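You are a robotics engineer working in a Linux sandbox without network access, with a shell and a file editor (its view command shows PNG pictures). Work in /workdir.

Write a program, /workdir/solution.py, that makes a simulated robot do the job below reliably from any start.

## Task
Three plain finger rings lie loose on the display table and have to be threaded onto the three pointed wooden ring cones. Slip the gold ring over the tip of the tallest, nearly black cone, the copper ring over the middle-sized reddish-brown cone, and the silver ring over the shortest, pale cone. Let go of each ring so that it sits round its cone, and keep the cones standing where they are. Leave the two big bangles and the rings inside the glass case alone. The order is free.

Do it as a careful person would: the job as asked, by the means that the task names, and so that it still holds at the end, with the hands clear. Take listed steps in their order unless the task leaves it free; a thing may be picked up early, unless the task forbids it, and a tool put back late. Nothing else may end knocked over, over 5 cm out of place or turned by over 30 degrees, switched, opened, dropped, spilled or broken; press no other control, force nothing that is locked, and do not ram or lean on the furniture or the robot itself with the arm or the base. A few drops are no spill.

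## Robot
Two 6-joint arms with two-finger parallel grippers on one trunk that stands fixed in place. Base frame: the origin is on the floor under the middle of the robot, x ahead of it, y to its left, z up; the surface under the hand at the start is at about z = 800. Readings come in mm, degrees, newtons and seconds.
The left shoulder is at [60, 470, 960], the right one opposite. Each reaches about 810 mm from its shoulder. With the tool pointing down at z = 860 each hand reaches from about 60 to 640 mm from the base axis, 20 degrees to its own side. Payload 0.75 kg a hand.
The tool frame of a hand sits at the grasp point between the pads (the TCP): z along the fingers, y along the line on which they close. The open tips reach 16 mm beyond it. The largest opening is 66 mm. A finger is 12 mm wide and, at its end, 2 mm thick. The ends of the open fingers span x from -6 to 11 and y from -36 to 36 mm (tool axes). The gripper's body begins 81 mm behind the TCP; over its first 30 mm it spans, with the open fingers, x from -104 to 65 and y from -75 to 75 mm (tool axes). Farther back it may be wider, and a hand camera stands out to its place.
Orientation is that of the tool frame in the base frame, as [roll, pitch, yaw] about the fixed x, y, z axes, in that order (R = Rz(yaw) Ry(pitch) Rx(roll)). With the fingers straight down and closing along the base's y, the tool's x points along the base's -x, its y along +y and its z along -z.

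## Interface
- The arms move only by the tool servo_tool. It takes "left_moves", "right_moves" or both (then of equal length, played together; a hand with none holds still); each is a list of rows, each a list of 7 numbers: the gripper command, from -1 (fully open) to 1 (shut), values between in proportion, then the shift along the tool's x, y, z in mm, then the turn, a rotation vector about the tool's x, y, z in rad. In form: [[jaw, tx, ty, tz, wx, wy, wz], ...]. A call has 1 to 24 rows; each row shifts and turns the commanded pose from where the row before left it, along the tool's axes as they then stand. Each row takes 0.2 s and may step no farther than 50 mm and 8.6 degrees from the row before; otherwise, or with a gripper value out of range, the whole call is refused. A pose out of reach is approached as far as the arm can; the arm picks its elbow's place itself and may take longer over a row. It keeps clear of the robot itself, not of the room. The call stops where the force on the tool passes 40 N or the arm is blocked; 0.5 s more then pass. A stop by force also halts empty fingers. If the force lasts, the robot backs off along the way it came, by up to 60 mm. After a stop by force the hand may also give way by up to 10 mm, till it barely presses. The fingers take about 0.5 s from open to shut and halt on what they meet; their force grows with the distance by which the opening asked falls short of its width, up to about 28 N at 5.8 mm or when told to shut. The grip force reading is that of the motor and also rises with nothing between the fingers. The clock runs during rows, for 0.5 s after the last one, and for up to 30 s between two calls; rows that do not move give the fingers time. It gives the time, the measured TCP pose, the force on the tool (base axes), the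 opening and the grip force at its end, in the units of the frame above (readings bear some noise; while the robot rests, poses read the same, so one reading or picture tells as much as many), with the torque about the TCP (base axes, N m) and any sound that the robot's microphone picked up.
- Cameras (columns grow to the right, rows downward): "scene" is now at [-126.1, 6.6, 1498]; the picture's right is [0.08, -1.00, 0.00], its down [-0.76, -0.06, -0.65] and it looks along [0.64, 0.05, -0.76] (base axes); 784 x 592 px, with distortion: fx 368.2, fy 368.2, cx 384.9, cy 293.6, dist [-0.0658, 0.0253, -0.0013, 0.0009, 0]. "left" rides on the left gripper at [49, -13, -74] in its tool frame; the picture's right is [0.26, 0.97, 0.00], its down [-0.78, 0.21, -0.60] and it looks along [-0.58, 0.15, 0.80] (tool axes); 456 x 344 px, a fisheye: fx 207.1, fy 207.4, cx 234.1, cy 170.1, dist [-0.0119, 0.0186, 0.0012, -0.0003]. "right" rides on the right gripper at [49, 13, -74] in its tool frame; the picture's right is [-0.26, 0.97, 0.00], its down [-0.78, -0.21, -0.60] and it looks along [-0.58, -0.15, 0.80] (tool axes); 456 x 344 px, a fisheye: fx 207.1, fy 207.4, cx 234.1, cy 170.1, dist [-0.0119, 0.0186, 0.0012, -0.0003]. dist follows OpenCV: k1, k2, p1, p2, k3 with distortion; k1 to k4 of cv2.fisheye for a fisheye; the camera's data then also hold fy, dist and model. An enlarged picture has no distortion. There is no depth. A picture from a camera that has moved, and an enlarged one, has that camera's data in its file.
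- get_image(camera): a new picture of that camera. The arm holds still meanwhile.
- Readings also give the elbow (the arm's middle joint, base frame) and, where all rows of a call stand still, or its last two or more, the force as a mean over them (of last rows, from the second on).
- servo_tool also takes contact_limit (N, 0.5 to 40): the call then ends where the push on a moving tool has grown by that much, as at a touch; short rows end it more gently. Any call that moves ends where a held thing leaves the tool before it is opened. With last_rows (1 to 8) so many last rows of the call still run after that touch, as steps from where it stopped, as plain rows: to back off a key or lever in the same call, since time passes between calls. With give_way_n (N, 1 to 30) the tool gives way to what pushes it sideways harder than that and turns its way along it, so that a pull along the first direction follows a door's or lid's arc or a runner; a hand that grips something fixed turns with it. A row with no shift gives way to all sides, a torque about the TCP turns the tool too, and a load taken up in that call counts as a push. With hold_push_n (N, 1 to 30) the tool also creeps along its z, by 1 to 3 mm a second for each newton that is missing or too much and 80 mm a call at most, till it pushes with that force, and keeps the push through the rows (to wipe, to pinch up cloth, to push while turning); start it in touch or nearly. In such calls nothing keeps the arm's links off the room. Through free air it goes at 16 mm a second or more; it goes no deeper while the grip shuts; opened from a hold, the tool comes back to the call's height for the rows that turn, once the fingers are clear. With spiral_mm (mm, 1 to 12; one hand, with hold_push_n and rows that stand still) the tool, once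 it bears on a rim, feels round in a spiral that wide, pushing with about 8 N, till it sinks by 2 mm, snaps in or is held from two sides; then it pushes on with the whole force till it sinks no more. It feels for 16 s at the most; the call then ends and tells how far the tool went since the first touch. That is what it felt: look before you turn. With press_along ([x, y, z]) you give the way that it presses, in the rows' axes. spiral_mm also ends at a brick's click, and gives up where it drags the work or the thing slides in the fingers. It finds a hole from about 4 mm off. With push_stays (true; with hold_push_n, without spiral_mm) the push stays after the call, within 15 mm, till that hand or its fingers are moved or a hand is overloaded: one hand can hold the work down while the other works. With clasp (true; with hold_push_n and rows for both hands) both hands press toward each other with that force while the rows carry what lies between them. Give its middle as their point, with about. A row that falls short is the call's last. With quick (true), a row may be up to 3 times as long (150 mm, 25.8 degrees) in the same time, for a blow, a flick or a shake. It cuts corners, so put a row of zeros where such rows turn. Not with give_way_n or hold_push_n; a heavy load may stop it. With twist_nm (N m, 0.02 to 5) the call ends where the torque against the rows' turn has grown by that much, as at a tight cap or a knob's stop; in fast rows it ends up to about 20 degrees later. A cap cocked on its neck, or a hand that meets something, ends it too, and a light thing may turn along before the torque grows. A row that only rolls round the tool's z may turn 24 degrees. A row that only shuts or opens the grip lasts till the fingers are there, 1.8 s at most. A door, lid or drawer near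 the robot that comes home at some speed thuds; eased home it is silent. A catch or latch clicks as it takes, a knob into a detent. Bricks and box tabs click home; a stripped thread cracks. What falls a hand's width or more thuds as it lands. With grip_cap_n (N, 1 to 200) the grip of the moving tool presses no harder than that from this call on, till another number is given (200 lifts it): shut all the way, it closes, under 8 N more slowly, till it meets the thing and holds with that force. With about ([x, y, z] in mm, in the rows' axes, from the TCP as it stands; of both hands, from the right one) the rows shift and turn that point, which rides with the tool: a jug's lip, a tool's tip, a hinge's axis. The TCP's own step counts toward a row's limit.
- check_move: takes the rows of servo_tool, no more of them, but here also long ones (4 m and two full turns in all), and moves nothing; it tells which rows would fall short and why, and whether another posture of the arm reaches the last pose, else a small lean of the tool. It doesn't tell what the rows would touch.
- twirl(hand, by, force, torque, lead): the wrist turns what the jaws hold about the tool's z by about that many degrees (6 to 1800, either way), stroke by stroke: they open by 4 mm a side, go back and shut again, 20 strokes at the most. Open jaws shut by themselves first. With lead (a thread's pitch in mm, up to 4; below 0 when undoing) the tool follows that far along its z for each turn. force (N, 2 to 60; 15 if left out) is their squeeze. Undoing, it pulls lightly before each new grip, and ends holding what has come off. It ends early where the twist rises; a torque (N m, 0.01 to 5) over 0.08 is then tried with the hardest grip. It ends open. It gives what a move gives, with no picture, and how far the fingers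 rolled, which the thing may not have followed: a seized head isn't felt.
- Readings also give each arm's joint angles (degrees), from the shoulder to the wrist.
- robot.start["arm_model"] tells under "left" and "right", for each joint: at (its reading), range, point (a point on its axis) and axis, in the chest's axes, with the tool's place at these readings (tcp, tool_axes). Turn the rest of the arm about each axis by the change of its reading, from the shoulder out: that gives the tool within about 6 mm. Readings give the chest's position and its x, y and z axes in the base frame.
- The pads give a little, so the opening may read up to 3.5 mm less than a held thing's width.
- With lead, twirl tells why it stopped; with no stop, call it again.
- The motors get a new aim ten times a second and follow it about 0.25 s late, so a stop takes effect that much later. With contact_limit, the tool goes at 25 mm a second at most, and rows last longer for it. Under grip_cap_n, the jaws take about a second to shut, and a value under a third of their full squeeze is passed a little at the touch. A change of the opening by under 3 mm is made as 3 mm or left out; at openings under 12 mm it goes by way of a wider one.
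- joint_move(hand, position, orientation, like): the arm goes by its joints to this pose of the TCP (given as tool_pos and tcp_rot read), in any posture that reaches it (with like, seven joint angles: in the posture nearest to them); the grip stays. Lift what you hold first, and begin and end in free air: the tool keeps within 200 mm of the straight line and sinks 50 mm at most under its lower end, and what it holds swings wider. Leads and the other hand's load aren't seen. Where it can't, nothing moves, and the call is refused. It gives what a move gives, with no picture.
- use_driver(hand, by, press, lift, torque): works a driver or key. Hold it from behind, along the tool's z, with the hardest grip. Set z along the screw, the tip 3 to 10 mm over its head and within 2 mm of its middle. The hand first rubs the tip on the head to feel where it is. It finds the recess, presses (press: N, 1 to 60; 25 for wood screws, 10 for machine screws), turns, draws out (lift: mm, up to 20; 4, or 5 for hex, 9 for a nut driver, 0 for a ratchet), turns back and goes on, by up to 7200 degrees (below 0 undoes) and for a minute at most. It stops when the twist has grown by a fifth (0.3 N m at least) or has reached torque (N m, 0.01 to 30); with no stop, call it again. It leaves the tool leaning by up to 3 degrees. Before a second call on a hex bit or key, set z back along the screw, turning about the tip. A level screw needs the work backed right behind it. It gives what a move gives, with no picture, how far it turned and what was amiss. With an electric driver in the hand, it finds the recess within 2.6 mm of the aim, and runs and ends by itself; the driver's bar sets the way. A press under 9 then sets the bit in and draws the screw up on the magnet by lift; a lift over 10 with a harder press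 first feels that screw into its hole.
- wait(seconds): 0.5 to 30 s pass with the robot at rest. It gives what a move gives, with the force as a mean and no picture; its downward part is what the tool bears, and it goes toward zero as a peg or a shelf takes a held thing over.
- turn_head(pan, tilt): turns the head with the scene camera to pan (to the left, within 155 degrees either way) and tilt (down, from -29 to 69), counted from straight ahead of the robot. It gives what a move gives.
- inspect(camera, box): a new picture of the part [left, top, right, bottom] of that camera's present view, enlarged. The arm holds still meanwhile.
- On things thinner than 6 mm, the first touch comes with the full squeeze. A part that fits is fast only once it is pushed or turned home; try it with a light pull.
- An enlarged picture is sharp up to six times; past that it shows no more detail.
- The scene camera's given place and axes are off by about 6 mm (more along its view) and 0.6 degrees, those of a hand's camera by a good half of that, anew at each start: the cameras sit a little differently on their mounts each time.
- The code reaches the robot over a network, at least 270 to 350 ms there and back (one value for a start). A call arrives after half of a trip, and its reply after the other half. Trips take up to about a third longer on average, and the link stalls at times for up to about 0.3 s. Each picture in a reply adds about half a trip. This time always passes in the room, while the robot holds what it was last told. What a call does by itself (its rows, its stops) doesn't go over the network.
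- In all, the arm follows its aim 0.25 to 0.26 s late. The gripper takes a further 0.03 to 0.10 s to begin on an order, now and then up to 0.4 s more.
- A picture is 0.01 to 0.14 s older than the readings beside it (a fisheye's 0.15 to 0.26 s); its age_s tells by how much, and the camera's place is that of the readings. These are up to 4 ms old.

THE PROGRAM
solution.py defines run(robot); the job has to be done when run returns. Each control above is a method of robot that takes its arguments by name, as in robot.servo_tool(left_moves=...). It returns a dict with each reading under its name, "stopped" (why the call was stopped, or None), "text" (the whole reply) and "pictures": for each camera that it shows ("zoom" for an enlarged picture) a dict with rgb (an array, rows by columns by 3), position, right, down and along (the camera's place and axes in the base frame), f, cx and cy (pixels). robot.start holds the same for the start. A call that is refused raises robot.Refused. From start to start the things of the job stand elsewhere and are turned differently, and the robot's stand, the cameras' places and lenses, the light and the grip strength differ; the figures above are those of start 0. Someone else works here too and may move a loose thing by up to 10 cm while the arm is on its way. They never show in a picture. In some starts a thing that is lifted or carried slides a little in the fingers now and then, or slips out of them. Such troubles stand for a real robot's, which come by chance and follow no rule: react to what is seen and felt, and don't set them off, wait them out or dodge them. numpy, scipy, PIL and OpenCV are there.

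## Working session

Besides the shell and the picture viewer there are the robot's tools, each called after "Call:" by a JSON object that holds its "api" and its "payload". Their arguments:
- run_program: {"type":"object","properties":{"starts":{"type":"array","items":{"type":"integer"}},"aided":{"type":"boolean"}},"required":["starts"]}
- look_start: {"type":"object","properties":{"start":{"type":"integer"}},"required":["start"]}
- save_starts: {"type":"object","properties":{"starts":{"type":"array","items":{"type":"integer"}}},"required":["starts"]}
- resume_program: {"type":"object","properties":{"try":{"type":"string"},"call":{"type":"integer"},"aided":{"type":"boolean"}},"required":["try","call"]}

Start 0 reads:
t: 0.0
left_tool_pos: [317.7, 315.3, 1121.8]
left_tcp_rot: [179.6, -0.5, 179.9]
left_wrist_force: [-0.7, 1.0, 0.4]
left_ft_torque: [0.05, 0.03, 0.0]
left_width: 66.1
left_finger_force: 0.0
left_joint angles: [31.1, -9.7, 0.0, 89.1, 0.0, 101.3, 30.9]
left_elbow: [67.1, 465.9, 1266.0]
right_tool_pos: [354.0, 0.1, 990.7]
right_tcp_rot: [-179.2, -0.5, -179.9]
right_wrist_force: [-0.7, -0.8, -0.9]
right_ft_torque: [0.01, 0.01, -0.01]
right_width: 66.1
right_finger_force: 0.1
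right_joint angles: [58.0, 51.6, 0.0, 20.8, 0.1, 108.6, 57.8]
right_elbow: [204.0, -239.0, 1100.0]
chest position: [-0.0, 0.1, 960.1]
chest axes: [[1.0, 0.0, 0.0], [0.0, 1.0, 0.0], [0.0, 0.0, 1.0]]
head pan, tilt: [4.7, 49.7]
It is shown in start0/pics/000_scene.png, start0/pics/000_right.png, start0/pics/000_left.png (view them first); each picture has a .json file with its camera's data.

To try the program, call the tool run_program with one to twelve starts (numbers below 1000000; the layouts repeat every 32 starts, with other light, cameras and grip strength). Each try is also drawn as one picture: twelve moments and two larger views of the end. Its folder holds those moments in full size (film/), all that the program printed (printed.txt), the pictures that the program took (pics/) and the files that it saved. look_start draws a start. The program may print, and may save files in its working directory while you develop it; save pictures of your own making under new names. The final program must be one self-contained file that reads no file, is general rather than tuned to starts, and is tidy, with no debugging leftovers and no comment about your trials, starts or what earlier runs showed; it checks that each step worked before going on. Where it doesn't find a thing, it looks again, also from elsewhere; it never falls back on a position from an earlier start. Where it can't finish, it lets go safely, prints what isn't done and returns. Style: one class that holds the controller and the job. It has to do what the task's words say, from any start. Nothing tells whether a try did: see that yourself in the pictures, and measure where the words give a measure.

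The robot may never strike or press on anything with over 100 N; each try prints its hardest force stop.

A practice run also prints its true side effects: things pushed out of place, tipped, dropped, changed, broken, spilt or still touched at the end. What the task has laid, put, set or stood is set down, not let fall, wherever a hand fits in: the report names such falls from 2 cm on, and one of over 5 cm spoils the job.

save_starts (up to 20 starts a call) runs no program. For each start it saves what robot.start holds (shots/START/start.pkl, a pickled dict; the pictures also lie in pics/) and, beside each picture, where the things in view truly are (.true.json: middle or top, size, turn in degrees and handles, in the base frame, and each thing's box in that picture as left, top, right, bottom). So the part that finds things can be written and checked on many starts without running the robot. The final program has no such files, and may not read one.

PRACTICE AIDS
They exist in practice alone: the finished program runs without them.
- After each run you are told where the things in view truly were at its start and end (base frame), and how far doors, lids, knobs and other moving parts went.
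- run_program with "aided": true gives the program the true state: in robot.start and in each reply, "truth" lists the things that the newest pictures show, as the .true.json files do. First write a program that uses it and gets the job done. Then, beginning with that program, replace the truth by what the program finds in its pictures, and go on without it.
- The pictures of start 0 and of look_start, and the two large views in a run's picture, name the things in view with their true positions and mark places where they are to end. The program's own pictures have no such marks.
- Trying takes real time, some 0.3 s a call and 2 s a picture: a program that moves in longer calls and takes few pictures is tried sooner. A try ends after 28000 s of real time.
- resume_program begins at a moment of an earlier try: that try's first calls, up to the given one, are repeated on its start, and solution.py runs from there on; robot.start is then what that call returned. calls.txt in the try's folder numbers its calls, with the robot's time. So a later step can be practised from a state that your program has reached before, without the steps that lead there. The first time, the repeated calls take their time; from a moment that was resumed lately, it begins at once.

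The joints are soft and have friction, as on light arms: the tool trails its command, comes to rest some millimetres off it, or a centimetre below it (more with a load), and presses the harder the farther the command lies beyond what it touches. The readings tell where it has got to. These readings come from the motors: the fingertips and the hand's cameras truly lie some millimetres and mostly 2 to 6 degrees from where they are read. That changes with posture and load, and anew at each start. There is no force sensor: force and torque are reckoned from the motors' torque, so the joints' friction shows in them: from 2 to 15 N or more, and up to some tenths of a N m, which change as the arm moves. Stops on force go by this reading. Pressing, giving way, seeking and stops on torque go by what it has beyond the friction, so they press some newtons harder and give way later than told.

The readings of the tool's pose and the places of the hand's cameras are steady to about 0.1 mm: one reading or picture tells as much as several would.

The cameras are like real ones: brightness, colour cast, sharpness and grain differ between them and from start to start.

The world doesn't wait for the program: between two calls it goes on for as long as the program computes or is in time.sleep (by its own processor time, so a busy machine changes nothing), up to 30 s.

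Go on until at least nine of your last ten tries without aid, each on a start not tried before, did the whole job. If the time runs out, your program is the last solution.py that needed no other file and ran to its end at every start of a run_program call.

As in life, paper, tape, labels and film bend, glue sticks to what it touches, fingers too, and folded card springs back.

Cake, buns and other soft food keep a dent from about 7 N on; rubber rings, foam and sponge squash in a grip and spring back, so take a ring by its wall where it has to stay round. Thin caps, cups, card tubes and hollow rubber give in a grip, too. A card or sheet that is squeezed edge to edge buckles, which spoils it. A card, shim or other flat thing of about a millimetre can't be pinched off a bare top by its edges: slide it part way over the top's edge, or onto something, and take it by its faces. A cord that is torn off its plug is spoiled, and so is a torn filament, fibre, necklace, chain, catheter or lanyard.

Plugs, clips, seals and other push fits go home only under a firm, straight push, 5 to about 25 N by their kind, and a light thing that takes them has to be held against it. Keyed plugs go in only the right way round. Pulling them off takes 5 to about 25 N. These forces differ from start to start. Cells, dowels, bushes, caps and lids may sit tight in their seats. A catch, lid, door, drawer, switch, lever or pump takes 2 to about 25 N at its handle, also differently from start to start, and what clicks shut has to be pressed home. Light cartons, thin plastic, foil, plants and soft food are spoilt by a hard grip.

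```bash
cd /workdir; ls -laR . | head -50; for f in start0/pics/*.json; do echo $f; cat $f; echo; done; nproc; python3 -c "import cv2,scipy,numpy;print(cv2.__version__,scipy.__version__,numpy.__version__)"
```

```text
.:
total 16
drwxr-xr-x  4 agent agent 4096 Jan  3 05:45 .
drwxr-xr-x 22 root  root  4096 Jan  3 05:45 ..
drwxr-xr-x  2 agent agent 4096 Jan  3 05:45 pics
drwxr-xr-x  3 agent agent 4096 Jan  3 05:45 start0

./pics:
total 8
drwxr-xr-x 2 agent agent 4096 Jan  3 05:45 .
drwxr-xr-x 4 agent agent 4096 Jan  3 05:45 ..

./start0:
total 12
drwxr-xr-x 3 agent agent 4096 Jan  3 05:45 .
drwxr-xr-x 4 agent agent 4096 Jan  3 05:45 ..
drwxr-xr-x 2 agent agent 4096 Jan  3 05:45 pics

./start0/pics:
total 1156
drwxr-xr-x 2 agent agent   4096 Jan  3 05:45 .
drwxr-xr-x 3 agent agent   4096 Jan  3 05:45 ..
-rw-r--r-- 1 agent agent    272 Jan  1  1970 000_left.json
-rw-r--r-- 1 agent agent 254720 Jan  1  1970 000_left.png
-rw-r--r-- 1 agent agent    271 Jan  1  1970 000_right.json
-rw-r--r-- 1 agent agent 211420 Jan  1  1970 000_right.png
-rw-r--r-- 1 agent agent    271 Jan  1  1970 000_scene.json
-rw-r--r-- 1 agent agent 689527 Jan  1  1970 000_scene.png
start0/pics/000_left.json
{"position": [269.0, 300.7, 1195.1], "right": [-0.2548, 0.9669, 0.0086], "down": [0.7802, 0.2002, 0.5926], "along": [0.5713, 0.1578, -0.8054], "f": 207.1, "cx": 234.1, "cy": 170.1, "fy": 207.4, "dist": [-0.0119, 0.0186, 0.0012, -0.0003], "model": "fisheye", "age_s": 0.16}
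start0/pics/000_right.json
{"position": [306.5, 13.5, 1065.9], "right": [0.2536, 0.9672, -0.015], "down": [0.7809, -0.1955, 0.5933], "along": [0.571, -0.1622, -0.8048], "f": 207.1, "cx": 234.1, "cy": 170.1, "fy": 207.4, "dist": [-0.0119, 0.0186, 0.0012, -0.0003], "model": "fisheye", "age_s": 0.21}
start0/pics/000_scene.json
{"position": [-126.1, 6.6, 1498.0], "right": [0.0819, -0.9966, 0.0], "down": [-0.7599, -0.0625, -0.647], "along": [0.6448, 0.053, -0.7625], "f": 368.2, "cx": 384.9, "cy": 293.6, "fy": 368.2, "dist": [-0.0658, 0.0253, -0.0013, 0.0009, 0], "model": "radial", "age_s": 0.03}
2
4.12.0 1.16.1 2.3.5
```

View /workdir/start0/pics/000_scene.png

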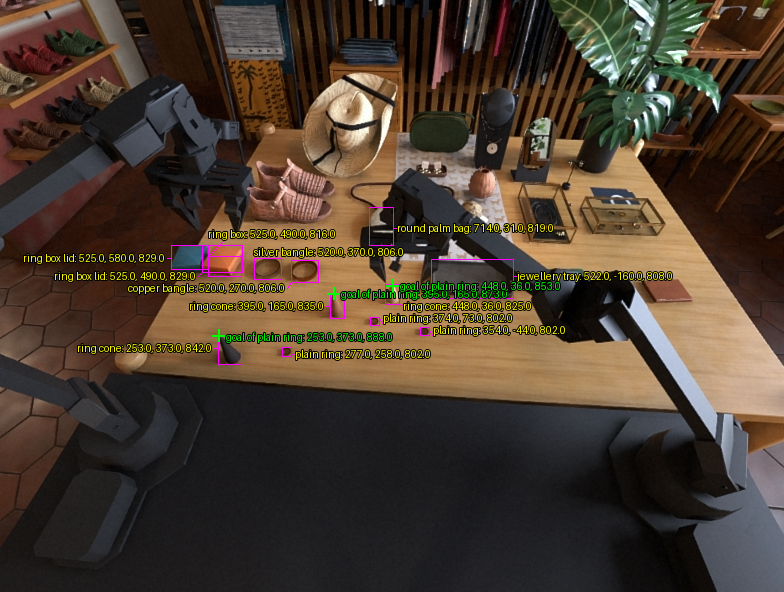

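View /workdir/start0/pics/000_right.png

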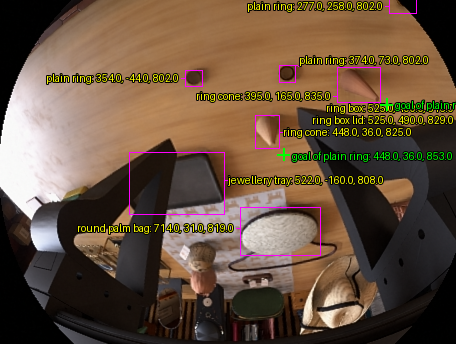

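View /workdir/start0/pics/000_left.png

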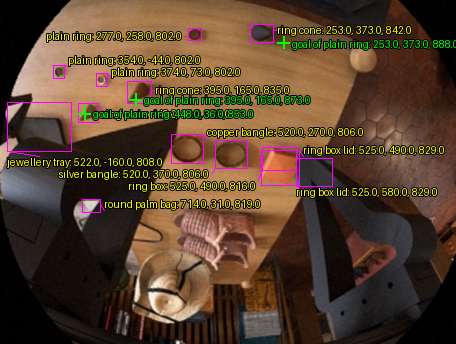

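Call:
{"api": "save_starts", "payload": {"starts": [0,1,2,3,4,5,6,7,8,9,10,11,12,13,14,15,16,17,18,19]}}

```text
shots/0: start.pkl, pics/000_scene.true.json, pics/000_right.true.json, pics/000_left.true.json
shots/1: start.pkl, pics/000_scene.true.json, pics/000_right.true.json, pics/000_left.true.json
shots/2: start.pkl, pics/000_scene.true.json, pics/000_right.true.json, pics/000_left.true.json
shots/3: start.pkl, pics/000_scene.true.json, pics/000_right.true.json, pics/000_left.true.json
shots/4: start.pkl, pics/000_scene.true.json, pics/000_right.true.json, pics/000_left.true.json
shots/5: start.pkl, pics/000_scene.true.json, pics/000_right.true.json, pics/000_left.true.json
shots/6: start.pkl, pics/000_scene.true.json, pics/000_right.true.json, pics/000_left.true.json
shots/7: start.pkl, pics/000_scene.true.json, pics/000_right.true.json, pics/000_left.true.json
shots/8: start.pkl, pics/000_scene.true.json, pics/000_right.true.json, pics/000_left.true.json
shots/9: start.pkl, pics/000_scene.true.json, pics/000_right.true.json, pics/000_left.true.json
shots/10: start.pkl, pics/000_scene.true.json, pics/000_right.true.json, pics/000_left.true.json
shots/11: start.pkl, pics/000_scene.true.json, pics/000_right.true.json, pics/000_left.true.json
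shots/12: start.pkl, pics/000_scene.true.json, pics/000_right.true.json, pics/000_left.true.json
shots/13: start.pkl, pics/000_scene.true.json, pics/000_right.true.json, pics/000_left.true.json
shots/14: start.pkl, pics/000_scene.true.json, pics/000_right.true.json, pics/000_left.true.json
shots/15: start.pkl, pics/000_scene.true.json, pics/000_right.true.json, pics/000_left.true.json
shots/16: start.pkl, pics/000_scene.true.json, pics/000_right.true.json, pics/000_left.true.json
shots/17: start.pkl, pics/000_scene.true.json, pics/000_right.true.json, pics/000_left.true.json
shots/18: start.pkl, pics/000_scene.true.json, pics/000_right.true.json, pics/000_left.true.json
shots/19: start.pkl, pics/000_scene.true.json, pics/000_right.true.json, pics/000_left.true.json
```

```bash
cd /workdir; ls shots/0/pics; cat shots/0/pics/000_scene.true.json; python3 -c "
import pickle
s=pickle.load(open('shots/0/start.pkl','rb'))
for k,v in s.items():
    if k=='pictures':
        for c,p in v.items(): print(c,{a:(b if a!='rgb' else b.shape) for a,b in p.items()})
    else: print(k,repr(v))
"
```

```text
000_left.json
000_left.png
000_left.true.json
000_right.json
000_right.png
000_right.true.json
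000_scene.json
000_scene.png
000_scene.true.json
{"time_s": 0.0, "things": [{"name": "plain ring", "centre": [277.0, 258.0, 802.0], "size": [21.0, 20.0, 5.0], "yaw": 36.0, "tilt": 0, "foot_top_z": [800.0, 805.0], "box": [282, 347, 291, 356]}, {"name": "ring cone", "centre": [253.0, 373.0, 842.0], "size": [34.0, 34.0, 85.0], "yaw": 170.0, "tilt": 0, "foot_top_z": [800.0, 885.0], "box": [218, 335, 241, 364]}, {"name": "plain ring", "centre": [374.0, 73.0, 802.0], "size": [21.0, 20.0, 5.0], "yaw": -41.0, "tilt": 0, "foot_top_z": [800.0, 805.0], "box": [370, 317, 379, 325]}, {"name": "ring cone", "centre": [395.0, 165.0, 835.0], "size": [34.0, 34.0, 70.0], "yaw": 64.0, "tilt": 0, "foot_top_z": [800.0, 870.0], "box": [330, 293, 344, 318]}, {"name": "plain ring", "centre": [354.0, -44.0, 802.0], "size": [21.0, 20.0, 5.0], "yaw": 49.0, "tilt": 0, "foot_top_z": [800.0, 805.0], "box": [420, 327, 429, 335]}, {"name": "ring cone", "centre": [448.0, 36.0, 825.0], "size": [34.0, 34.0, 50.0], "yaw": 47.0, "tilt": 0, "foot_top_z": [800.0, 850.0], "box": [385, 284, 399, 304]}, {"name": "jewellery tray", "centre": [522.0, -160.0, 808.0], "size": [200.0, 110.0, 16.0], "yaw": -90.0, "tilt": 0, "foot_top_z": [800.0, 816.0], "box": [431, 259, 513, 298]}, {"name": "copper bangle", "centre": [520.0, 270.0, 806.0], "size": [70.0, 70.0, 12.0], "yaw": -90.0, "tilt": 0, "foot_top_z": [800.0, 812.0], "box": [291, 260, 318, 282]}, {"name": "silver bangle", "centre": [520.0, 370.0, 806.0], "size": [70.0, 70.0, 12.0], "yaw": -90.0, "tilt": 0, "foot_top_z": [800.0, 812.0], "box": [254, 258, 281, 279]}, {"name": "ring box lid", "centre": [525.0, 490.0, 829.0], "size": [76.0, 76.0, 14.0], "yaw": -96.0, "tilt": 0, "foot_top_z": [822.0, 836.0], "box": [202, 245, 242, 272]}, {"name": "round palm bag", "centre":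 [714.0, 31.0, 819.0], "size": [180.0, 180.0, 35.0], "yaw": -90.0, "tilt": 0, "foot_top_z": [801.0, 837.0], "box": [369, 207, 393, 245]}, {"name": "ring box", "centre": [525.0, 490.0, 816.0], "size": [64.0, 64.0, 32.0], "yaw": -96.0, "tilt": 0, "foot_top_z": [800.0, 832.0], "box": [208, 256, 241, 276]}, {"name": "ring box lid", "centre": [525.0, 580.0, 829.0], "size": [76.0, 76.0, 14.0], "yaw": -82.0, "tilt": 0, "foot_top_z": [822.0, 836.0], "box": [171, 245, 208, 269]}]}stopped None
text 't: 0.0\nleft_tool_pos: [317.7, 315.3, 1121.8]\nleft_tcp_rot: [179.6, -0.5, 179.9]\nleft_wrist_force: [-0.7, 1.0, 0.4]\nleft_ft_torque: [0.05, 0.03, 0.0]\nleft_width: 66.1\nleft_finger_force: 0.0\nleft_joint angles: [31.1, -9.7, 0.0, 89.1, 0.0, 101.3, 30.9]\nleft_elbow: [67.1, 465.9, 1266.0]\nright_tool_pos: [354.0, 0.1, 990.7]\nright_tcp_rot: [-179.2, -0.5, -179.9]\nright_wrist_force: [-0.7, -0.8, -0.9]\nright_ft_torque: [0.01, 0.01, -0.01]\nright_width: 66.1\nright_finger_force: 0.1\nright_joint angles: [58.0, 51.6, 0.0, 20.8, 0.1, 108.6, 57.8]\nright_elbow: [204.0, -239.0, 1100.0]\nchest position: [-0.0, 0.1, 960.1]\nchest axes: [[1.0, 0.0, 0.0], [0.0, 1.0, 0.0], [0.0, 0.0, 1.0]]\nhead pan, tilt: [4.7, 49.7]'
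t 0.0
left_tool_pos [317.7, 315.3, 1121.8]
left_tcp_rot [179.6, -0.5, 179.9]
left_wrist_force [-0.7, 1.0, 0.4]
left_ft_torque [0.05, 0.03, 0.0]
left_width 66.1
left_finger_force 0.0
left_joint angles [31.1, -9.7, 0.0, 89.1, 0.0, 101.3, 30.9]
left_elbow [67.1, 465.9, 1266.0]
right_tool_pos [354.0, 0.1, 990.7]
right_tcp_rot [-179.2, -0.5, -179.9]
right_wrist_force [-0.7, -0.8, -0.9]
right_ft_torque [0.01, 0.01, -0.01]
right_width 66.1
right_finger_force 0.1
right_joint angles [58.0, 51.6, 0.0, 20.8, 0.1, 108.6, 57.8]
right_elbow [204.0, -239.0, 1100.0]
chest position [-0.0, 0.1, 960.1]
chest axes [[1.0, 0.0, 0.0], [0.0, 1.0, 0.0], [0.0, 0.0, 1.0]]
head pan, tilt [4.7, 49.7]
scene {'position': array([-126.1,    6.6, 1498. ]), 'right': array([ 0.0819, -0.9966,  0.    ]), 'down': array([-0.7599, -0.0625, -0.647 ]), 'along': array([ 0.6448,  0.053 , -0.7625]), 'f': 368.2, 'cx': 384.9, 'cy': 293.6, 'fy': 368.2, 'dist': array([-0.0658,  0.0253, -0.0013,  0.0009,  0.    ]), 'model': 'radial', 'age_s': 0.03, 'rgb': (592, 784, 3)}
right {'position': array([ 306.5,   13.5, 1065.9]), 'right': array([ 0.2536,  0.9672, -0.015 ]), 'down': array([ 0.7809, -0.1955,  0.5933]), 'along': array([ 0.571 , -0.1622, -0.8048]), 'f': 207.1, 'cx': 234.1, 'cy': 170.1, 'fy': 207.4, 'dist': array([-0.0119,  0.0186,  0.0012, -0.0003]), 'model': 'fisheye', 'age_s': 0.21, 'rgb': (344, 456, 3)}
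left {'position': array([ 269. ,  300.7, 1195.1]), 'right': array([-0.2548,  0.9669,  0.0086]), 'down': array([0.7802, 0.2002, 0.5926]), 'along': array([ 0.5713,  0.1578, -0.8054]), 'f': 207.1, 'cx': 234.1, 'cy': 170.1, 'fy': 207.4, 'dist': array([-0.0119,  0.0186,  0.0012, -0.0003]), 'model': 'fisheye', 'age_s': 0.16, 'rgb': (344, 456, 3)}
arm_model {'left': {'at': [31.06, -9.75, 0.0, 89.08, -0.05, 101.31, 30.92], 'range': [[-175.0, 175.0], [-104.0, 70.0], [0.0, 0.0], [2.0, 178.0], [-175.0, 175.0], [-105.0, 126.0], [-175.0, 175.0]], 'point': [[60.0, 470.0, -48.1], [60.0, 470.0, 0.0], [60.0, 470.0, 0.0], [66.8, 465.9, 305.8], [235.1, 364.5, 342.8], [319.3, 313.8, 361.3], [318.4, 314.5, 256.6]], 'axis': [[0.0, 0.0, -1.0], [0.5159, 0.8566, 0.0], [0.0, 0.0, 0.0], [0.5159, 0.8566, 0.0], [-0.8418, 0.507, -0.1852], [0.5158, 0.8567, 0.0008], [0.0091, -0.0064, 0.9999]], 'slides': [False, False, False, False, False, False, False], 'tcp': [317.6, 315.1, 161.6], 'tool_axes': [[-1.0, 0.0015, 0.0083], [0.0016, 1.0, 0.0064], [-0.0083, 0.0064, -0.9999]]}, 'right': {'at': [57.97, 51.6, 0.0, 20.81, 0.06, 108.58, 57.84], 'range': [[-175.0, 175.0], [-104.0, 70.0], [0.0, 0.0], [2.0, 178.0], [-175.0, 175.0], [-105.0, 126.0], [-175.0, 175.0]], 'point': [[60.0, -470.0, -48.0], [60.0, -470.0, 0.0], [60.0, -470.0, 0.0], [204.3, -239.3, 139.7], [305.4, -77.7, 200.1], [356.0, 3.1, 230.3], [354.9, 1.7, 125.6]], 'axis': [[0.0, 0.0, 1.0], [-0.8478, 0.5303, 0.0], [0.0, 0.0, 0.0], [-0.8478, 0.5303, 0.0], [0.5055, 0.8082, 0.3022], [-0.848, 0.53, 0.001], [-0.01, -0.014, -0.9999]], 'slides': [False, False, False, False, False, False, False], 'tcp': [354.0, 0.3, 30.6], 'tool_axes': [[-1.0, -0.0018, 0.0092], [-0.0019, 0.9999, -0.014], [-0.0092, -0.014, -0.9999]]}}
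```

Call:
{"api": "save_starts", "payload": {"starts": [20,21,22,23,24,25,26,27,28,29,30,31]}}

```text
shots/20: start.pkl, pics/000_scene.true.json, pics/000_right.true.json, pics/000_left.true.json
shots/21: start.pkl, pics/000_scene.true.json, pics/000_right.true.json, pics/000_left.true.json
shots/22: start.pkl, pics/000_scene.true.json, pics/000_right.true.json, pics/000_left.true.json
shots/23: start.pkl, pics/000_scene.true.json, pics/000_right.true.json, pics/000_left.true.json
shots/24: start.pkl, pics/000_scene.true.json, pics/000_right.true.json, pics/000_left.true.json
shots/25: start.pkl, pics/000_scene.true.json, pics/000_right.true.json, pics/000_left.true.json
shots/26: start.pkl, pics/000_scene.true.json, pics/000_right.true.json, pics/000_left.true.json
shots/27: start.pkl, pics/000_scene.true.json, pics/000_right.true.json, pics/000_left.true.json
shots/28: start.pkl, pics/000_scene.true.json, pics/000_right.true.json, pics/000_left.true.json
shots/29: start.pkl, pics/000_scene.true.json, pics/000_right.true.json, pics/000_left.true.json
shots/30: start.pkl, pics/000_scene.true.json, pics/000_right.true.json, pics/000_left.true.json
shots/31: start.pkl, pics/000_scene.true.json, pics/000_right.true.json, pics/000_left.true.json
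```

```bash
cd /workdir; cat > lay.py <<'E'
import json,pickle,glob,numpy as np
for i in range(32):
    s=pickle.load(open(f'shots/{i}/start.pkl','rb'))
    T={}
    for c in ['scene','left','right']:
        for t in json.load(open(f'shots/{i}/pics/000_{c}.true.json'))['things']:
            T[(t['name'],tuple(t['centre']))]=t
    print(i,s['left_tool_pos'],s['right_tool_pos'],s['chest position'],s['head pan, tilt'],s['pictures']['scene']['position'], s['pictures']['scene']['f'],s['pictures']['left']['f'],s['pictures']['left']['rgb'].shape)
    print('   R',[(t['centre'],t['size']) for t in T.values() if t['name']=='plain ring'])
    print('   C',[(t['centre'],t['size']) for t in T.values() if t['name']=='ring cone'])
    print('   O',[(t['name'],t['centre'][:2]) for t in T.values() if t['name'] not in('ring cone','plain ring')])
E
python3 lay.py
```

```text
0 [317.7, 315.3, 1121.8] [354.0, 0.1, 990.7] [-0.0, 0.1, 960.1] [4.7, 49.7] [-126.1    6.6 1498. ] 368.2 207.1 (344, 456, 3)
   R [([277.0, 258.0, 802.0], [21.0, 20.0, 5.0]), ([374.0, 73.0, 802.0], [21.0, 20.0, 5.0]), ([354.0, -44.0, 802.0], [21.0, 20.0, 5.0])]
   C [([253.0, 373.0, 842.0], [34.0, 34.0, 85.0]), ([395.0, 165.0, 835.0], [34.0, 34.0, 70.0]), ([448.0, 36.0, 825.0], [34.0, 34.0, 50.0])]
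   O [('jewellery tray', [522.0, -160.0]), ('copper bangle', [520.0, 270.0]), ('silver bangle', [520.0, 370.0]), ('ring box lid', [525.0, 490.0]), ('round palm bag', [714.0, 31.0]), ('ring box', [525.0, 490.0]), ('ring box lid', [525.0, 580.0])]
1 [274.1, 96.4, 1070.9] [320.6, -149.2, 1020.1] [0.1, -0.0, 960.1] [-0.9, 44.9] [-1.2150e+02 -1.3000e+00  1.5051e+03] 365.2 207.1 (344, 456, 3)
   R [([392.0, 51.0, 802.0], [21.0, 20.0, 5.0]), ([265.0, 6.0, 802.0], [21.0, 20.0, 5.0]), ([253.0, -114.0, 802.0], [21.0, 20.0, 5.0])]
   C [([434.0, 241.0, 842.0], [34.0, 34.0, 85.0]), ([477.0, -19.0, 835.0], [34.0, 34.0, 70.0]), ([281.0, -232.0, 825.0], [34.0, 34.0, 50.0])]
   O [('jewellery tray', [522.0, -160.0]), ('copper bangle', [520.0, 78.0]), ('sponge', [520.0, -400.0]), ('silver bangle', [520.0, 178.0]), ('ring box lid', [525.0, 298.0]), ('ring box', [525.0, 298.0])]
2 [287.6, 39.3, 1040.0] [336.0, -249.2, 1032.9] [-0.1, 0.1, 960.0] [-24.7, 61.2] [-145.2  -28.4 1483.1] 355.4 207.1 (344, 456, 3)
   R [([380.0, 155.0, 802.0], [21.0, 20.0, 5.0]), ([249.0, -127.0, 802.0], [21.0, 20.0, 5.0]), ([290.0, -374.0, 802.0], [21.0, 20.0, 5.0])]
   C [([401.0, 22.0, 842.0], [34.0, 34.0, 85.0]), ([387.0, -48.0, 835.0], [34.0, 34.0, 70.0]), ([403.0, -223.0, 825.0], [34.0, 34.0, 50.0])]
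   O [('jewellery tray', [522.0, -160.0]), ('sponge', [520.0, -400.0]), ('copper bangle', [520.0, 60.0]), ('silver bangle', [520.0, 160.0]), ('ring box lid', [525.0, 280.0]), ('earring card', [520.0, -530.0]), ('ring box', [525.0, 280.0])]
3 [346.3, 357.5, 1026.6] [352.9, -29.2, 1023.6] [0.1, -0.0, 960.0] [33.6, 44.3] [-135.3   47.6 1505.9] 344.8 207.1 (344, 456, 3)
   R [([274.0, 242.0, 802.0], [21.0, 20.0, 5.0]), ([276.0, 30.0, 802.0], [21.0, 20.0, 5.0]), ([289.0, -29.0, 802.0], [21.0, 20.0, 5.0])]
   C [([381.0, 353.0, 842.0], [34.0, 34.0, 85.0]), ([403.0, 167.0, 835.0], [34.0, 34.0, 70.0]), ([390.0, 53.0, 825.0], [34.0, 34.0, 50.0])]
   O [('jewellery tray', [522.0, -110.0]), ('ring box lid', [575.0, 420.0]), ('silver bangle', [570.0, 300.0]), ('ring box', [575.0, 420.0]), ('ring box lid', [575.0, 510.0]), ('ring box', [575.0, 510.0]), ('copper bangle', [570.0, 200.0]), ('sponge', [520.0, -350.0]), ('round palm bag', [714.0, 81.0]), ('basket lid', [750.0, -120.0])]
4 [342.3, 90.4, 1017.4] [342.6, -240.0, 1053.1] [-0.1, -0.1, 960.1] [-4.2, 64.4] [-143.2   -4.7 1479.4] 406.7 207.1 (344, 456, 3)
   R [([269.0, 99.0, 802.0], [21.0, 20.0, 5.0]), ([260.0, -165.0, 802.0], [21.0, 20.0, 5.0]), ([257.0, -316.0, 802.0], [21.0, 20.0, 5.0])]
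   C [([350.0, 256.0, 842.0], [34.0, 34.0, 85.0]), ([288.0, -18.0, 835.0], [34.0, 34.0, 70.0]), ([393.0, -133.0, 825.0], [34.0, 34.0, 50.0])]
   O [('copper bangle', [467.0, 100.0]), ('silver bangle', [467.0, 200.0]), ('jewellery tray', [522.0, -210.0]), ('ring box lid', [472.0, 320.0]), ('ring box', [472.0, 320.0]), ('sponge', [520.0, -450.0]), ('ring box lid', [472.0, 410.0]), ('ring box', [472.0, 410.0]), ('round palm bag', [714.0, -19.0])]
5 [354.3, 3.9, 990.9] [408.8, -351.0, 1046.3] [-0.2, 0.1, 960.1] [-1.6, 58.4] [-135.4   -2.  1486.5] 398.8 207.1 (344, 456, 3)
   R [([339.0, -24.0, 802.0], [21.0, 20.0, 5.0]), ([312.0, -143.0, 802.0], [21.0, 20.0, 5.0]), ([415.0, -339.0, 802.0], [21.0, 20.0, 5.0])]
   C [([354.0, 35.0, 842.0], [34.0, 34.0, 85.0]), ([401.0, -85.0, 835.0], [34.0, 34.0, 70.0]), ([408.0, -228.0, 825.0], [34.0, 34.0, 50.0])]
   O [('sponge', [570.0, -350.0]), ('copper bangle', [570.0, 53.0]), ('jewellery tray', [572.0, -110.0]), ('silver bangle', [570.0, 153.0]), ('earring card', [570.0, -480.0]), ('ring box lid', [575.0, 273.0]), ('ring box', [575.0, 273.0]), ('card wallet', [570.0, -610.0]), ('bead brooch', [760.0, -377.0]), ('ring box lid', [575.0, 363.0])]
6 [290.2, 8.6, 1040.9] [377.3, -398.4, 1080.3] [0.1, 0.1, 959.9] [-23.6, 51.2] [-134.1  -31.8 1495.9] 385.8 207.1 (344, 456, 3)
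   R [([256.0, 27.0, 802.0], [21.0, 20.0, 5.0]), ([367.0, -277.0, 802.0], [21.0, 20.0, 5.0]), ([392.0, -354.0, 802.0], [21.0, 20.0, 5.0])]
   C [([287.0, 81.0, 842.0], [34.0, 34.0, 85.0]), ([289.0, -87.0, 835.0], [34.0, 34.0, 70.0]), ([284.0, -237.0, 825.0], [34.0, 34.0, 50.0])]
   O [('sponge', [520.0, -400.0]), ('copper bangle', [520.0, -2.0]), ('silver bangle', [520.0, 98.0]), ('earring card', [520.0, -530.0]), ('ring box lid', [525.0, 218.0]), ('jewellery tray', [522.0, -160.0]), ('ring box', [525.0, 218.0]), ('card wallet', [520.0, -660.0]), ('bead brooch', [710.0, -427.0]), ('ring box lid', [525.0, 308.0])]
7 [338.7, 103.1, 1041.9] [343.9, -238.6, 1073.6] [0.2, -0.0, 960.0] [11.5, 44.4] [-122.8   17.2 1505.8] 329.7 207.1 (344, 456, 3)
   R [([402.0, 18.0, 802.0], [21.0, 20.0, 5.0]), ([293.0, -119.0, 802.0], [21.0, 20.0, 5.0]), ([334.0, -148.0, 802.0], [21.0, 20.0, 5.0])]
   C [([395.0, 167.0, 842.0], [34.0, 34.0, 85.0]), ([314.0, -16.0, 835.0], [34.0, 34.0, 70.0]), ([373.0, -210.0, 825.0], [34.0, 34.0, 50.0])]
   O [('copper bangle', [558.0, 100.0]), ('jewellery tray', [522.0, -210.0]), ('silver bangle', [558.0, 200.0]), ('ring box lid', [563.0, 320.0]), ('sponge', [520.0, -450.0]), ('ring box', [563.0, 320.0]), ('ring box lid', [563.0, 410.0]), ('ring box', [563.0, 410.0])]
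8 [289.8, -3.3, 990.9] [289.4, -387.6, 1028.1] [0.0, 0.2, 959.8] [-13.0, 55.2] [-133.7  -16.9 1490.6] 372.6 207.1 (344, 456, 3)
   R [([280.0, -71.0, 802.0], [21.0, 20.0, 5.0]), ([319.0, -323.0, 802.0], [21.0, 20.0, 5.0]), ([269.0, -434.0, 802.0], [21.0, 20.0, 5.0])]
   C [([309.0, 7.0, 842.0], [34.0, 34.0, 85.0]), ([325.0, -54.0, 835.0], [34.0, 34.0, 70.0]), ([415.0, -314.0, 825.0], [34.0, 34.0, 50.0])]
   O [('copper bangle', [520.0, -21.0]), ('silver bangle', [520.0, 79.0]), ('sponge', [520.0, -450.0]), ('ring box lid', [525.0, 199.0]), ('ring box', [525.0, 199.0]), ('jewellery tray', [522.0, -210.0]), ('earring card', [520.0, -580.0]), ('ring box lid', [525.0, 289.0]), ('ring box', [525.0, 289.0])]
9 [288.9, -13.7, 991.5] [279.0, -344.2, 1093.6] [0.1, 0.1, 959.9] [-1.1, 63.2] [-1.4150e+02 -1.3000e+00  1.4807e+03] 325.0 207.1 (344, 456, 3)
   R [([456.0, 16.0, 802.0], [21.0, 20.0, 5.0]), ([389.0, -255.0, 802.0], [21.0, 20.0, 5.0]), ([396.0, -458.0, 802.0], [21.0, 20.0, 5.0])]
   C [([401.0, 75.0, 842.0], [34.0, 34.0, 85.0]), ([390.0, -208.0, 835.0], [34.0, 34.0, 70.0]), ([311.0, -324.0, 825.0], [34.0, 34.0, 50.0])]
   O [('copper bangle', [570.0, -49.0]), ('silver bangle', [570.0, 51.0]), ('ring box lid', [575.0, 171.0]), ('ring box', [575.0, 171.0]), ('jewellery tray', [572.0, -210.0]), ('sponge', [570.0, -450.0]), ('ring box lid', [575.0, 261.0]), ('ring box', [575.0, 261.0])]
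10 [333.9, 119.2, 993.1] [324.3, -142.3, 1032.8] [0.0, 0.0, 959.9] [-0.6, 44.1] [-1.2080e+02 -1.0000e+00  1.5062e+03] 325.5 207.1 (344, 456, 3)
   R [([391.0, 104.0, 802.0], [21.0, 20.0, 5.0]), ([359.0, -123.0, 802.0], [21.0, 20.0, 5.0]), ([331.0, -315.0, 802.0], [21.0, 20.0, 5.0])]
   C [([284.0, 243.0, 842.0], [34.0, 34.0, 85.0]), ([284.0, -84.0, 835.0], [34.0, 34.0, 70.0]), ([386.0, -301.0, 825.0], [34.0, 34.0, 50.0])]
   O [('copper bangle', [520.0, 76.0]), ('silver bangle', [520.0, 176.0]), ('jewellery tray', [522.0, -160.0]), ('ring box lid', [525.0, 296.0]), ('ring box', [525.0, 296.0]), ('ring box lid', [525.0, 386.0]), ('ring box', [525.0, 386.0]), ('sponge', [520.0, -400.0]), ('round palm bag', [714.0, 31.0])]
11 [287.6, 39.0, 1039.8] [356.8, -263.5, 1044.0] [0.0, 0.0, 959.9] [-13.4, 67.7] [-149.1  -13.8 1475.8] 327.8 207.1 (344, 456, 3)
   R [([241.0, -35.0, 802.0], [21.0, 20.0, 5.0]), ([408.0, -85.0, 802.0], [21.0, 20.0, 5.0]), ([308.0, -287.0, 802.0], [21.0, 20.0, 5.0])]
   C [([273.0, 108.0, 842.0], [34.0, 34.0, 85.0]), ([335.0, -38.0, 835.0], [34.0, 34.0, 70.0]), ([342.0, -172.0, 825.0], [34.0, 34.0, 50.0])]
   O [('jewellery tray', [522.0, -160.0]), ('sponge', [520.0, -400.0]), ('copper bangle', [520.0, 10.0]), ('silver bangle', [520.0, 110.0]), ('ring box lid', [525.0, 230.0]), ('ring box', [525.0, 230.0]), ('earring card', [520.0, -530.0]), ('ring box lid', [525.0, 320.0]), ('ring box', [525.0, 320.0]), ('basket lid', [750.0, -170.0])]
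12 [287.6, 39.4, 1069.0] [300.2, -188.9, 1118.0] [-0.0, -0.1, 959.9] [-18.7, 50.8] [-131.3  -25.6 1496.5] 407.9 207.1 (344, 456, 3)
   R [([313.0, 109.0, 802.0], [21.0, 20.0, 5.0]), ([276.0, -88.0, 802.0], [21.0, 20.0, 5.0]), ([267.0, -322.0, 802.0], [21.0, 20.0, 5.0])]
   C [([363.0, 89.0, 842.0], [34.0, 34.0, 85.0]), ([359.0, -18.0, 835.0], [34.0, 34.0, 70.0]), ([407.0, -197.0, 825.0], [34.0, 34.0, 50.0])]
   O [('copper bangle', [472.0, 100.0]), ('silver bangle', [472.0, 200.0]), ('jewellery tray', [522.0, -210.0]), ('ring box lid', [477.0, 320.0]), ('ring box', [477.0, 320.0])]
13 [344.9, 80.7, 1027.4] [296.3, -195.2, 1096.2] [0.1, 0.1, 960.0] [7.7, 50.4] [-127.4   10.8 1497.1] 330.8 207.1 (344, 456, 3)
   R [([366.0, 53.0, 802.0], [21.0, 20.0, 5.0]), ([357.0, -23.0, 802.0], [21.0, 20.0, 5.0]), ([290.0, -320.0, 802.0], [21.0, 20.0, 5.0])]
   C [([353.0, 234.0, 842.0], [34.0, 34.0, 85.0]), ([425.0, 9.0, 835.0], [34.0, 34.0, 70.0]), ([337.0, -252.0, 825.0], [34.0, 34.0, 50.0])]
   O [('copper bangle', [473.0, 100.0]), ('silver bangle', [473.0, 200.0]), ('ring box lid', [478.0, 320.0]), ('ring box', [478.0, 320.0]), ('jewellery tray', [522.0, -210.0]), ('ring box lid', [478.0, 410.0]), ('ring box', [478.0, 410.0]), ('sponge', [520.0, -450.0]), ('round palm bag', [714.0, -19.0])]
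14 [323.9, 265.5, 1108.6] [353.0, -18.8, 990.3] [-0.1, 0.1, 959.9] [22.9, 52.5] [-134.9   30.4 1494.2] 364.5 207.1 (344, 456, 3)
   R [([320.0, 209.0, 802.0], [21.0, 20.0, 5.0]), ([301.0, 36.0, 802.0], [21.0, 20.0, 5.0]), ([393.0, -59.0, 802.0], [21.0, 20.0, 5.0])]
   C [([351.0, 371.0, 842.0], [34.0, 34.0, 85.0]), ([414.0, 118.0, 835.0], [34.0, 34.0, 70.0]), ([464.0, -75.0, 825.0], [34.0, 34.0, 50.0])]
   O [('jewellery tray', [572.0, -110.0]), ('copper bangle', [570.0, 240.0]), ('silver bangle', [570.0, 340.0]), ('ring box lid', [575.0, 460.0]), ('sponge', [570.0, -350.0]), ('ring box', [575.0, 460.0])]
15 [382.0, 170.2, 992.5] [377.6, -178.0, 992.2] [0.1, 0.1, 960.0] [1.1, 54.5] [-131.     1.5 1491.5] 383.6 207.1 (344, 456, 3)
   R [([276.0, 155.0, 802.0], [21.0, 20.0, 5.0]), ([275.0, -26.0, 802.0], [21.0, 20.0, 5.0]), ([262.0, -227.0, 802.0], [21.0, 20.0, 5.0])]
   C [([305.0, 298.0, 842.0], [34.0, 34.0, 85.0]), ([345.0, 74.0, 835.0], [34.0, 34.0, 70.0]), ([429.0, -213.0, 825.0], [34.0, 34.0, 50.0])]
   O [('copper bangle', [520.0, 136.0]), ('jewellery tray', [522.0, -110.0]), ('silver bangle', [520.0, 236.0]), ('sponge', [520.0, -350.0]), ('ring box lid', [525.0, 356.0]), ('ring box', [525.0, 356.0]), ('ring box lid', [525.0, 446.0]), ('ring box', [525.0, 446.0]), ('earring card', [520.0, -480.0]), ('round palm bag', [714.0, 81.0])]
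16 [334.1, 118.6, 992.9] [303.7, -181.3, 1117.3] [-0.0, -0.1, 959.9] [-1.2, 60.6] [-1.3830e+02 -1.3000e+00  1.4838e+03] 336.8 207.1 (344, 456, 3)
   R [([260.0, 76.0, 802.0], [21.0, 20.0, 5.0]), ([390.0, -131.0, 802.0], [21.0, 20.0, 5.0]), ([348.0, -315.0, 802.0], [21.0, 20.0, 5.0])]
   C [([328.0, 106.0, 842.0], [34.0, 34.0, 85.0]), ([406.0, 6.0, 835.0], [34.0, 34.0, 70.0]), ([299.0, -295.0, 825.0], [34.0, 34.0, 50.0])]
   O [('copper bangle', [520.0, 74.0]), ('silver bangle', [520.0, 174.0]), ('ring box lid', [525.0, 294.0]), ('ring box', [525.0, 294.0]), ('ring box lid', [525.0, 384.0]), ('ring box', [525.0, 384.0]), ('jewellery tray', [522.0, -160.0]), ('sponge', [520.0, -400.0]), ('round palm bag', [714.0, 31.0])]
17 [306.7, 178.6, 1116.0] [333.6, -119.4, 1030.0] [0.0, -0.1, 960.1] [-11.6, 44.1] [-122.5  -17.4 1506.3] 374.3 207.1 (344, 456, 3)
   R [([297.0, 241.0, 802.0], [21.0, 20.0, 5.0]), ([310.0, -39.0, 802.0], [21.0, 20.0, 5.0]), ([293.0, -209.0, 802.0], [21.0, 20.0, 5.0])]
   C [([353.0, 184.0, 842.0], [34.0, 34.0, 85.0]), ([328.0, 66.0, 835.0], [34.0, 34.0, 70.0]), ([385.0, -62.0, 825.0], [34.0, 34.0, 50.0])]
   O [('jewellery tray', [572.0, -110.0]), ('copper bangle', [492.0, 200.0]), ('silver bangle', [492.0, 300.0]), ('sponge', [570.0, -350.0]), ('ring box lid', [497.0, 420.0]), ('ring box', [497.0, 420.0])]
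18 [361.2, 210.6, 1016.9] [331.0, -125.2, 993.4] [0.1, 0.2, 959.8] [-6.6, 50.5] [-127.3   -9.2 1496.9] 320.0 207.1 (344, 456, 3)
   R [([302.0, 81.0, 802.0], [21.0, 20.0, 5.0]), ([482.0, -26.0, 802.0], [21.0, 20.0, 5.0]), ([323.0, -87.0, 802.0], [21.0, 20.0, 5.0])]
   C [([450.0, 151.0, 842.0], [34.0, 34.0, 85.0]), ([412.0, 87.0, 835.0], [34.0, 34.0, 70.0]), ([403.0, -87.0, 825.0], [34.0, 34.0, 50.0])]
   O [('jewellery tray', [522.0, -160.0]), ('silver bangle', [574.0, 250.0]), ('copper bangle', [574.0, 150.0]), ('ring box lid', [579.0, 370.0]), ('ring box', [579.0, 370.0]), ('ring box lid', [579.0, 460.0]), ('sponge', [520.0, -400.0]), ('ring box', [579.0, 460.0]), ('basket lid', [750.0, -170.0]), ('round palm bag', [714.0, 31.0])]
19 [336.0, 111.8, 1014.0] [263.2, -121.3, 1073.7] [-0.2, -0.0, 959.9] [-2.6, 62.7] [-140.8   -3.  1481.3] 368.5 207.1 (344, 456, 3)
   R [([314.0, 42.0, 802.0], [21.0, 20.0, 5.0]), ([326.0, -147.0, 802.0], [21.0, 20.0, 5.0]), ([368.0, -183.0, 802.0], [21.0, 20.0, 5.0])]
   C [([326.0, 233.0, 842.0], [34.0, 34.0, 85.0]), ([388.0, -37.0, 835.0], [34.0, 34.0, 70.0]), ([360.0, -234.0, 825.0], [34.0, 34.0, 50.0])]
   O [('copper bangle', [520.0, 67.0]), ('silver bangle', [520.0, 167.0]), ('ring box lid', [525.0, 287.0]), ('ring box', [525.0, 287.0]), ('jewellery tray', [522.0, -110.0]), ('ring box lid', [525.0, 377.0]), ('ring box', [525.0, 377.0]), ('round palm bag', [714.0, 81.0]), ('sponge', [520.0, -350.0])]
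20 [374.2, 186.6, 1015.4] [265.1, -118.2, 1065.9] [0.1, -0.0, 960.2] [-1.1, 55.8] [-1.3250e+02 -1.4000e+00  1.4897e+03] 323.2 207.1 (344, 456, 3)
   R [([293.0, 163.0, 802.0], [21.0, 20.0, 5.0]), ([354.0, -20.0, 802.0], [21.0, 20.0, 5.0]), ([343.0, -328.0, 802.0], [21.0, 20.0, 5.0])]
   C [([409.0, 242.0, 842.0], [34.0, 34.0, 85.0]), ([342.0, 81.0, 835.0], [34.0, 34.0, 70.0]), ([476.0, -139.0, 825.0], [34.0, 34.0, 50.0])]
   O [('silver bangle', [508.0, 200.0]), ('ring box lid', [513.0, 320.0]), ('copper bangle', [508.0, 100.0]), ('ring box', [513.0, 320.0]), ('ring box lid', [513.0, 410.0]), ('ring box', [513.0, 410.0]), ('jewellery tray', [572.0, -210.0])]
21 [325.9, 263.7, 1110.3] [279.8, -75.3, 1077.1] [0.0, -0.2, 960.1] [-1.8, 63.1] [-141.4   -2.1 1480.8] 375.3 207.1 (344, 456, 3)
   R [([275.0, 174.0, 802.0], [21.0, 20.0, 5.0]), ([311.0, 33.0, 802.0], [21.0, 20.0, 5.0]), ([290.0, -56.0, 802.0], [21.0, 20.0, 5.0])]
   C [([307.0, 300.0, 842.0], [34.0, 34.0, 85.0]), ([272.0, 110.0, 835.0], [34.0, 34.0, 70.0]), ([353.0, -172.0, 825.0], [34.0, 34.0, 50.0])]
   O [('silver bangle', [460.0, 300.0]), ('copper bangle', [460.0, 200.0]), ('ring box lid', [465.0, 420.0]), ('ring box', [465.0, 420.0]), ('jewellery tray', [522.0, -110.0]), ('ring box lid', [465.0, 510.0]), ('ring box', [465.0, 510.0]), ('sponge', [520.0, -350.0])]
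22 [347.2, 233.9, 1094.3] [347.6, -65.8, 991.9] [-0.1, 0.0, 959.9] [8.3, 57.8] [-135.4   10.4 1486.9] 431.1 207.1 (344, 456, 3)
   R [([468.0, 159.0, 802.0], [21.0, 20.0, 5.0]), ([504.0, 72.0, 802.0], [21.0, 20.0, 5.0]), ([329.0, -67.0, 802.0], [21.0, 20.0, 5.0])]
   C [([486.0, 253.0, 842.0], [34.0, 34.0, 85.0]), ([359.0, 103.0, 835.0], [34.0, 34.0, 70.0]), ([459.0, -54.0, 825.0], [34.0, 34.0, 50.0])]
   O [('jewellery tray', [572.0, -110.0]), ('copper bangle', [602.0, 200.0]), ('silver bangle', [602.0, 300.0]), ('sponge', [570.0, -350.0]), ('ring box lid', [607.0, 420.0]), ('ring box', [607.0, 420.0])]
23 [352.9, 35.6, 1028.3] [400.5, -362.9, 1072.0] [-0.0, -0.1, 960.2] [-2.4, 49.7] [-125.9   -3.4 1498.1] 367.0 207.1 (344, 456, 3)
   R [([246.0, 42.0, 802.0], [21.0, 20.0, 5.0]), ([312.0, -175.0, 802.0], [21.0, 20.0, 5.0]), ([277.0, -394.0, 802.0], [21.0, 20.0, 5.0])]
   C [([384.0, 144.0, 842.0], [34.0, 34.0, 85.0]), ([431.0, -36.0, 835.0], [34.0, 34.0, 70.0]), ([419.0, -274.0, 825.0], [34.0, 34.0, 50.0])]
   O [('copper bangle', [520.0, 48.0]), ('sponge', [520.0, -350.0]), ('silver bangle', [520.0, 148.0]), ('jewellery tray', [522.0, -110.0]), ('earring card', [520.0, -480.0]), ('ring box lid', [525.0, 268.0]), ('ring box', [525.0, 268.0]), ('card wallet', [520.0, -610.0]), ('bead brooch', [710.0, -377.0]), ('ring box lid', [525.0, 358.0])]
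24 [306.9, 177.3, 1117.7] [328.3, -132.4, 993.1] [0.1, -0.0, 960.0] [-5.1, 50.5] [-127.1   -7.1 1496.9] 348.4 207.1 (344, 456, 3)
   R [([361.0, 112.0, 802.0], [21.0, 20.0, 5.0]), ([373.0, 22.0, 802.0], [21.0, 20.0, 5.0]), ([409.0, -123.0, 802.0], [21.0, 20.0, 5.0])]
   C [([415.0, 226.0, 842.0], [34.0, 34.0, 85.0]), ([481.0, 60.0, 835.0], [34.0, 34.0, 70.0]), ([344.0, -131.0, 825.0], [34.0, 34.0, 50.0])]
   O [('jewellery tray', [572.0, -160.0]), ('copper bangle', [570.0, 117.0]), ('sponge', [570.0, -400.0]), ('silver bangle', [570.0, 217.0]), ('ring box lid', [575.0, 337.0]), ('ring box', [575.0, 337.0])]
25 [287.4, 43.1, 1052.4] [296.6, -194.1, 1109.3] [-0.0, 0.1, 960.1] [-8.9, 48.3] [-125.6  -12.7 1500. ] 390.8 207.1 (344, 456, 3)
   R [([342.0, 141.0, 802.0], [21.0, 20.0, 5.0]), ([259.0, -167.0, 802.0], [21.0, 20.0, 5.0]), ([323.0, -344.0, 802.0], [21.0, 20.0, 5.0])]
   C [([380.0, 82.0, 842.0], [34.0, 34.0, 85.0]), ([280.0, -10.0, 835.0], [34.0, 34.0, 70.0]), ([386.0, -167.0, 825.0], [34.0, 34.0, 50.0])]
   O [('copper bangle', [564.0, 100.0]), ('jewellery tray', [522.0, -210.0]), ('silver bangle', [564.0, 200.0])]
26 [275.1, 92.1, 1055.7] [309.1, -172.6, 1063.3] [-0.1, -0.1, 960.1] [-20.5, 53.8] [-135.1  -26.9 1492.4] 316.8 207.1 (344, 456, 3)
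   R [([272.0, 46.0, 802.0], [21.0, 20.0, 5.0]), ([262.0, -101.0, 802.0], [21.0, 20.0, 5.0]), ([371.0, -260.0, 802.0], [21.0, 20.0, 5.0])]
   C [([401.0, 135.0, 842.0], [34.0, 34.0, 85.0]), ([380.0, -57.0, 835.0], [34.0, 34.0, 70.0]), ([427.0, -236.0, 825.0], [34.0, 34.0, 50.0])]
   O [('jewellery tray', [522.0, -160.0]), ('copper bangle', [520.0, 96.0]), ('silver bangle', [520.0, 196.0]), ('sponge', [520.0, -400.0]), ('ring box lid', [525.0, 316.0]), ('ring box', [525.0, 316.0])]
27 [351.9, 36.5, 990.6] [318.5, -271.3, 1093.1] [0.0, 0.0, 959.9] [-21.9, 52.7] [-134.6  -29.1 1494. ] 367.7 207.1 (344, 456, 3)
   R [([366.0, 0.0, 802.0], [21.0, 20.0, 5.0]), ([313.0, -113.0, 802.0], [21.0, 20.0, 5.0]), ([433.0, -246.0, 802.0], [21.0, 20.0, 5.0])]
   C [([307.0, 128.0, 842.0], [34.0, 34.0, 85.0]), ([355.0, 70.0, 835.0], [34.0, 34.0, 70.0]), ([269.0, -292.0, 825.0], [34.0, 34.0, 50.0])]
   O [('copper bangle', [520.0, 73.0]), ('silver bangle', [520.0, 173.0]), ('jewellery tray', [522.0, -160.0]), ('ring box lid', [525.0, 293.0]), ('ring box', [525.0, 293.0]), ('sponge', [520.0, -400.0]), ('round palm bag', [714.0, 31.0]), ('ring box lid', [525.0, 383.0]), ('ring box', [525.0, 383.0]), ('earring card', [520.0, -530.0])]
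28 [266.6, 114.5, 1084.9] [267.9, -111.0, 1076.4] [-0.1, -0.1, 959.9] [-1.6, 66.9] [-146.4   -1.7 1476.7] 396.8 207.1 (344, 456, 3)
   R [([392.0, 21.0, 802.0], [21.0, 20.0, 5.0]), ([373.0, -47.0, 802.0], [21.0, 20.0, 5.0]), ([272.0, -222.0, 802.0], [21.0, 20.0, 5.0])]
   C [([286.0, 157.0, 842.0], [34.0, 34.0, 85.0]), ([357.0, 82.0, 835.0], [34.0, 34.0, 70.0]), ([244.0, -136.0, 825.0], [34.0, 34.0, 50.0])]
   O [('jewellery tray', [522.0, -110.0]), ('copper bangle', [520.0, 87.0]), ('silver bangle', [520.0, 187.0]), ('ring box lid', [525.0, 307.0]), ('ring box', [525.0, 307.0]), ('sponge', [520.0, -350.0])]
29 [314.7, 162.2, 1061.1] [310.0, -171.5, 1115.2] [-0.1, -0.1, 960.0] [18.1, 64.8] [-146.7   19.7 1478.9] 342.3 207.1 (344, 456, 3)
   R [([282.0, 124.0, 802.0], [21.0, 20.0, 5.0]), ([323.0, -85.0, 802.0], [21.0, 20.0, 5.0]), ([367.0, -215.0, 802.0], [21.0, 20.0, 5.0])]
   C [([391.0, 225.0, 842.0], [34.0, 34.0, 85.0]), ([271.0, -36.0, 835.0], [34.0, 34.0, 70.0]), ([389.0, -59.0, 825.0], [34.0, 34.0, 50.0])]
   O [('copper bangle', [520.0, 116.0]), ('silver bangle', [520.0, 216.0]), ('ring box lid', [525.0, 336.0]), ('ring box', [525.0, 336.0]), ('jewellery tray', [522.0, -110.0]), ('sponge', [520.0, -350.0]), ('ring box lid', [525.0, 426.0]), ('ring box', [525.0, 426.0])]
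30 [349.7, 56.9, 990.9] [335.9, -249.9, 1099.8] [0.1, -0.0, 959.8] [-4.9, 49.5] [-126.1   -6.9 1498.3] 390.2 207.1 (344, 456, 3)
   R [([426.0, -26.0, 802.0], [21.0, 20.0, 5.0]), ([356.0, -100.0, 802.0], [21.0, 20.0, 5.0]), ([402.0, -273.0, 802.0], [21.0, 20.0, 5.0])]
   C [([348.0, 35.0, 842.0], [34.0, 34.0, 85.0]), ([291.0, -61.0, 835.0], [34.0, 34.0, 70.0]), ([342.0, -179.0, 825.0], [34.0, 34.0, 50.0])]
   O [('copper bangle', [520.0, 18.0]), ('silver bangle', [520.0, 118.0]), ('ring box lid', [525.0, 238.0]), ('ring box', [525.0, 238.0]), ('jewellery tray', [522.0, -210.0]), ('ring box lid', [525.0, 328.0]), ('ring box', [525.0, 328.0]), ('sponge', [520.0, -450.0]), ('round palm bag', [714.0, -19.0])]
31 [334.6, 116.4, 992.9] [373.9, -186.8, 1022.0] [0.1, -0.0, 960.0] [-10.5, 49.3] [-126.9  -14.8 1498.6] 391.5 207.1 (344, 456, 3)
   R [([352.0, 157.0, 802.0], [21.0, 20.0, 5.0]), ([246.0, -176.0, 802.0], [21.0, 20.0, 5.0]), ([284.0, -325.0, 802.0], [21.0, 20.0, 5.0])]
   C [([322.0, 288.0, 842.0], [34.0, 34.0, 85.0]), ([343.0, 70.0, 835.0], [34.0, 34.0, 70.0]), ([414.0, -137.0, 825.0], [34.0, 34.0, 50.0])]
   O [('copper bangle', [457.0, 100.0]), ('silver bangle', [457.0, 200.0]), ('jewellery tray', [522.0, -210.0]), ('ring box lid', [462.0, 320.0]), ('ring box', [462.0, 320.0]), ('ring box lid', [462.0, 410.0]), ('sponge', [520.0, -450.0]), ('ring box', [462.0, 410.0]), ('basket lid', [750.0, -220.0]), ('small basket', [749.0, -227.0])]
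```

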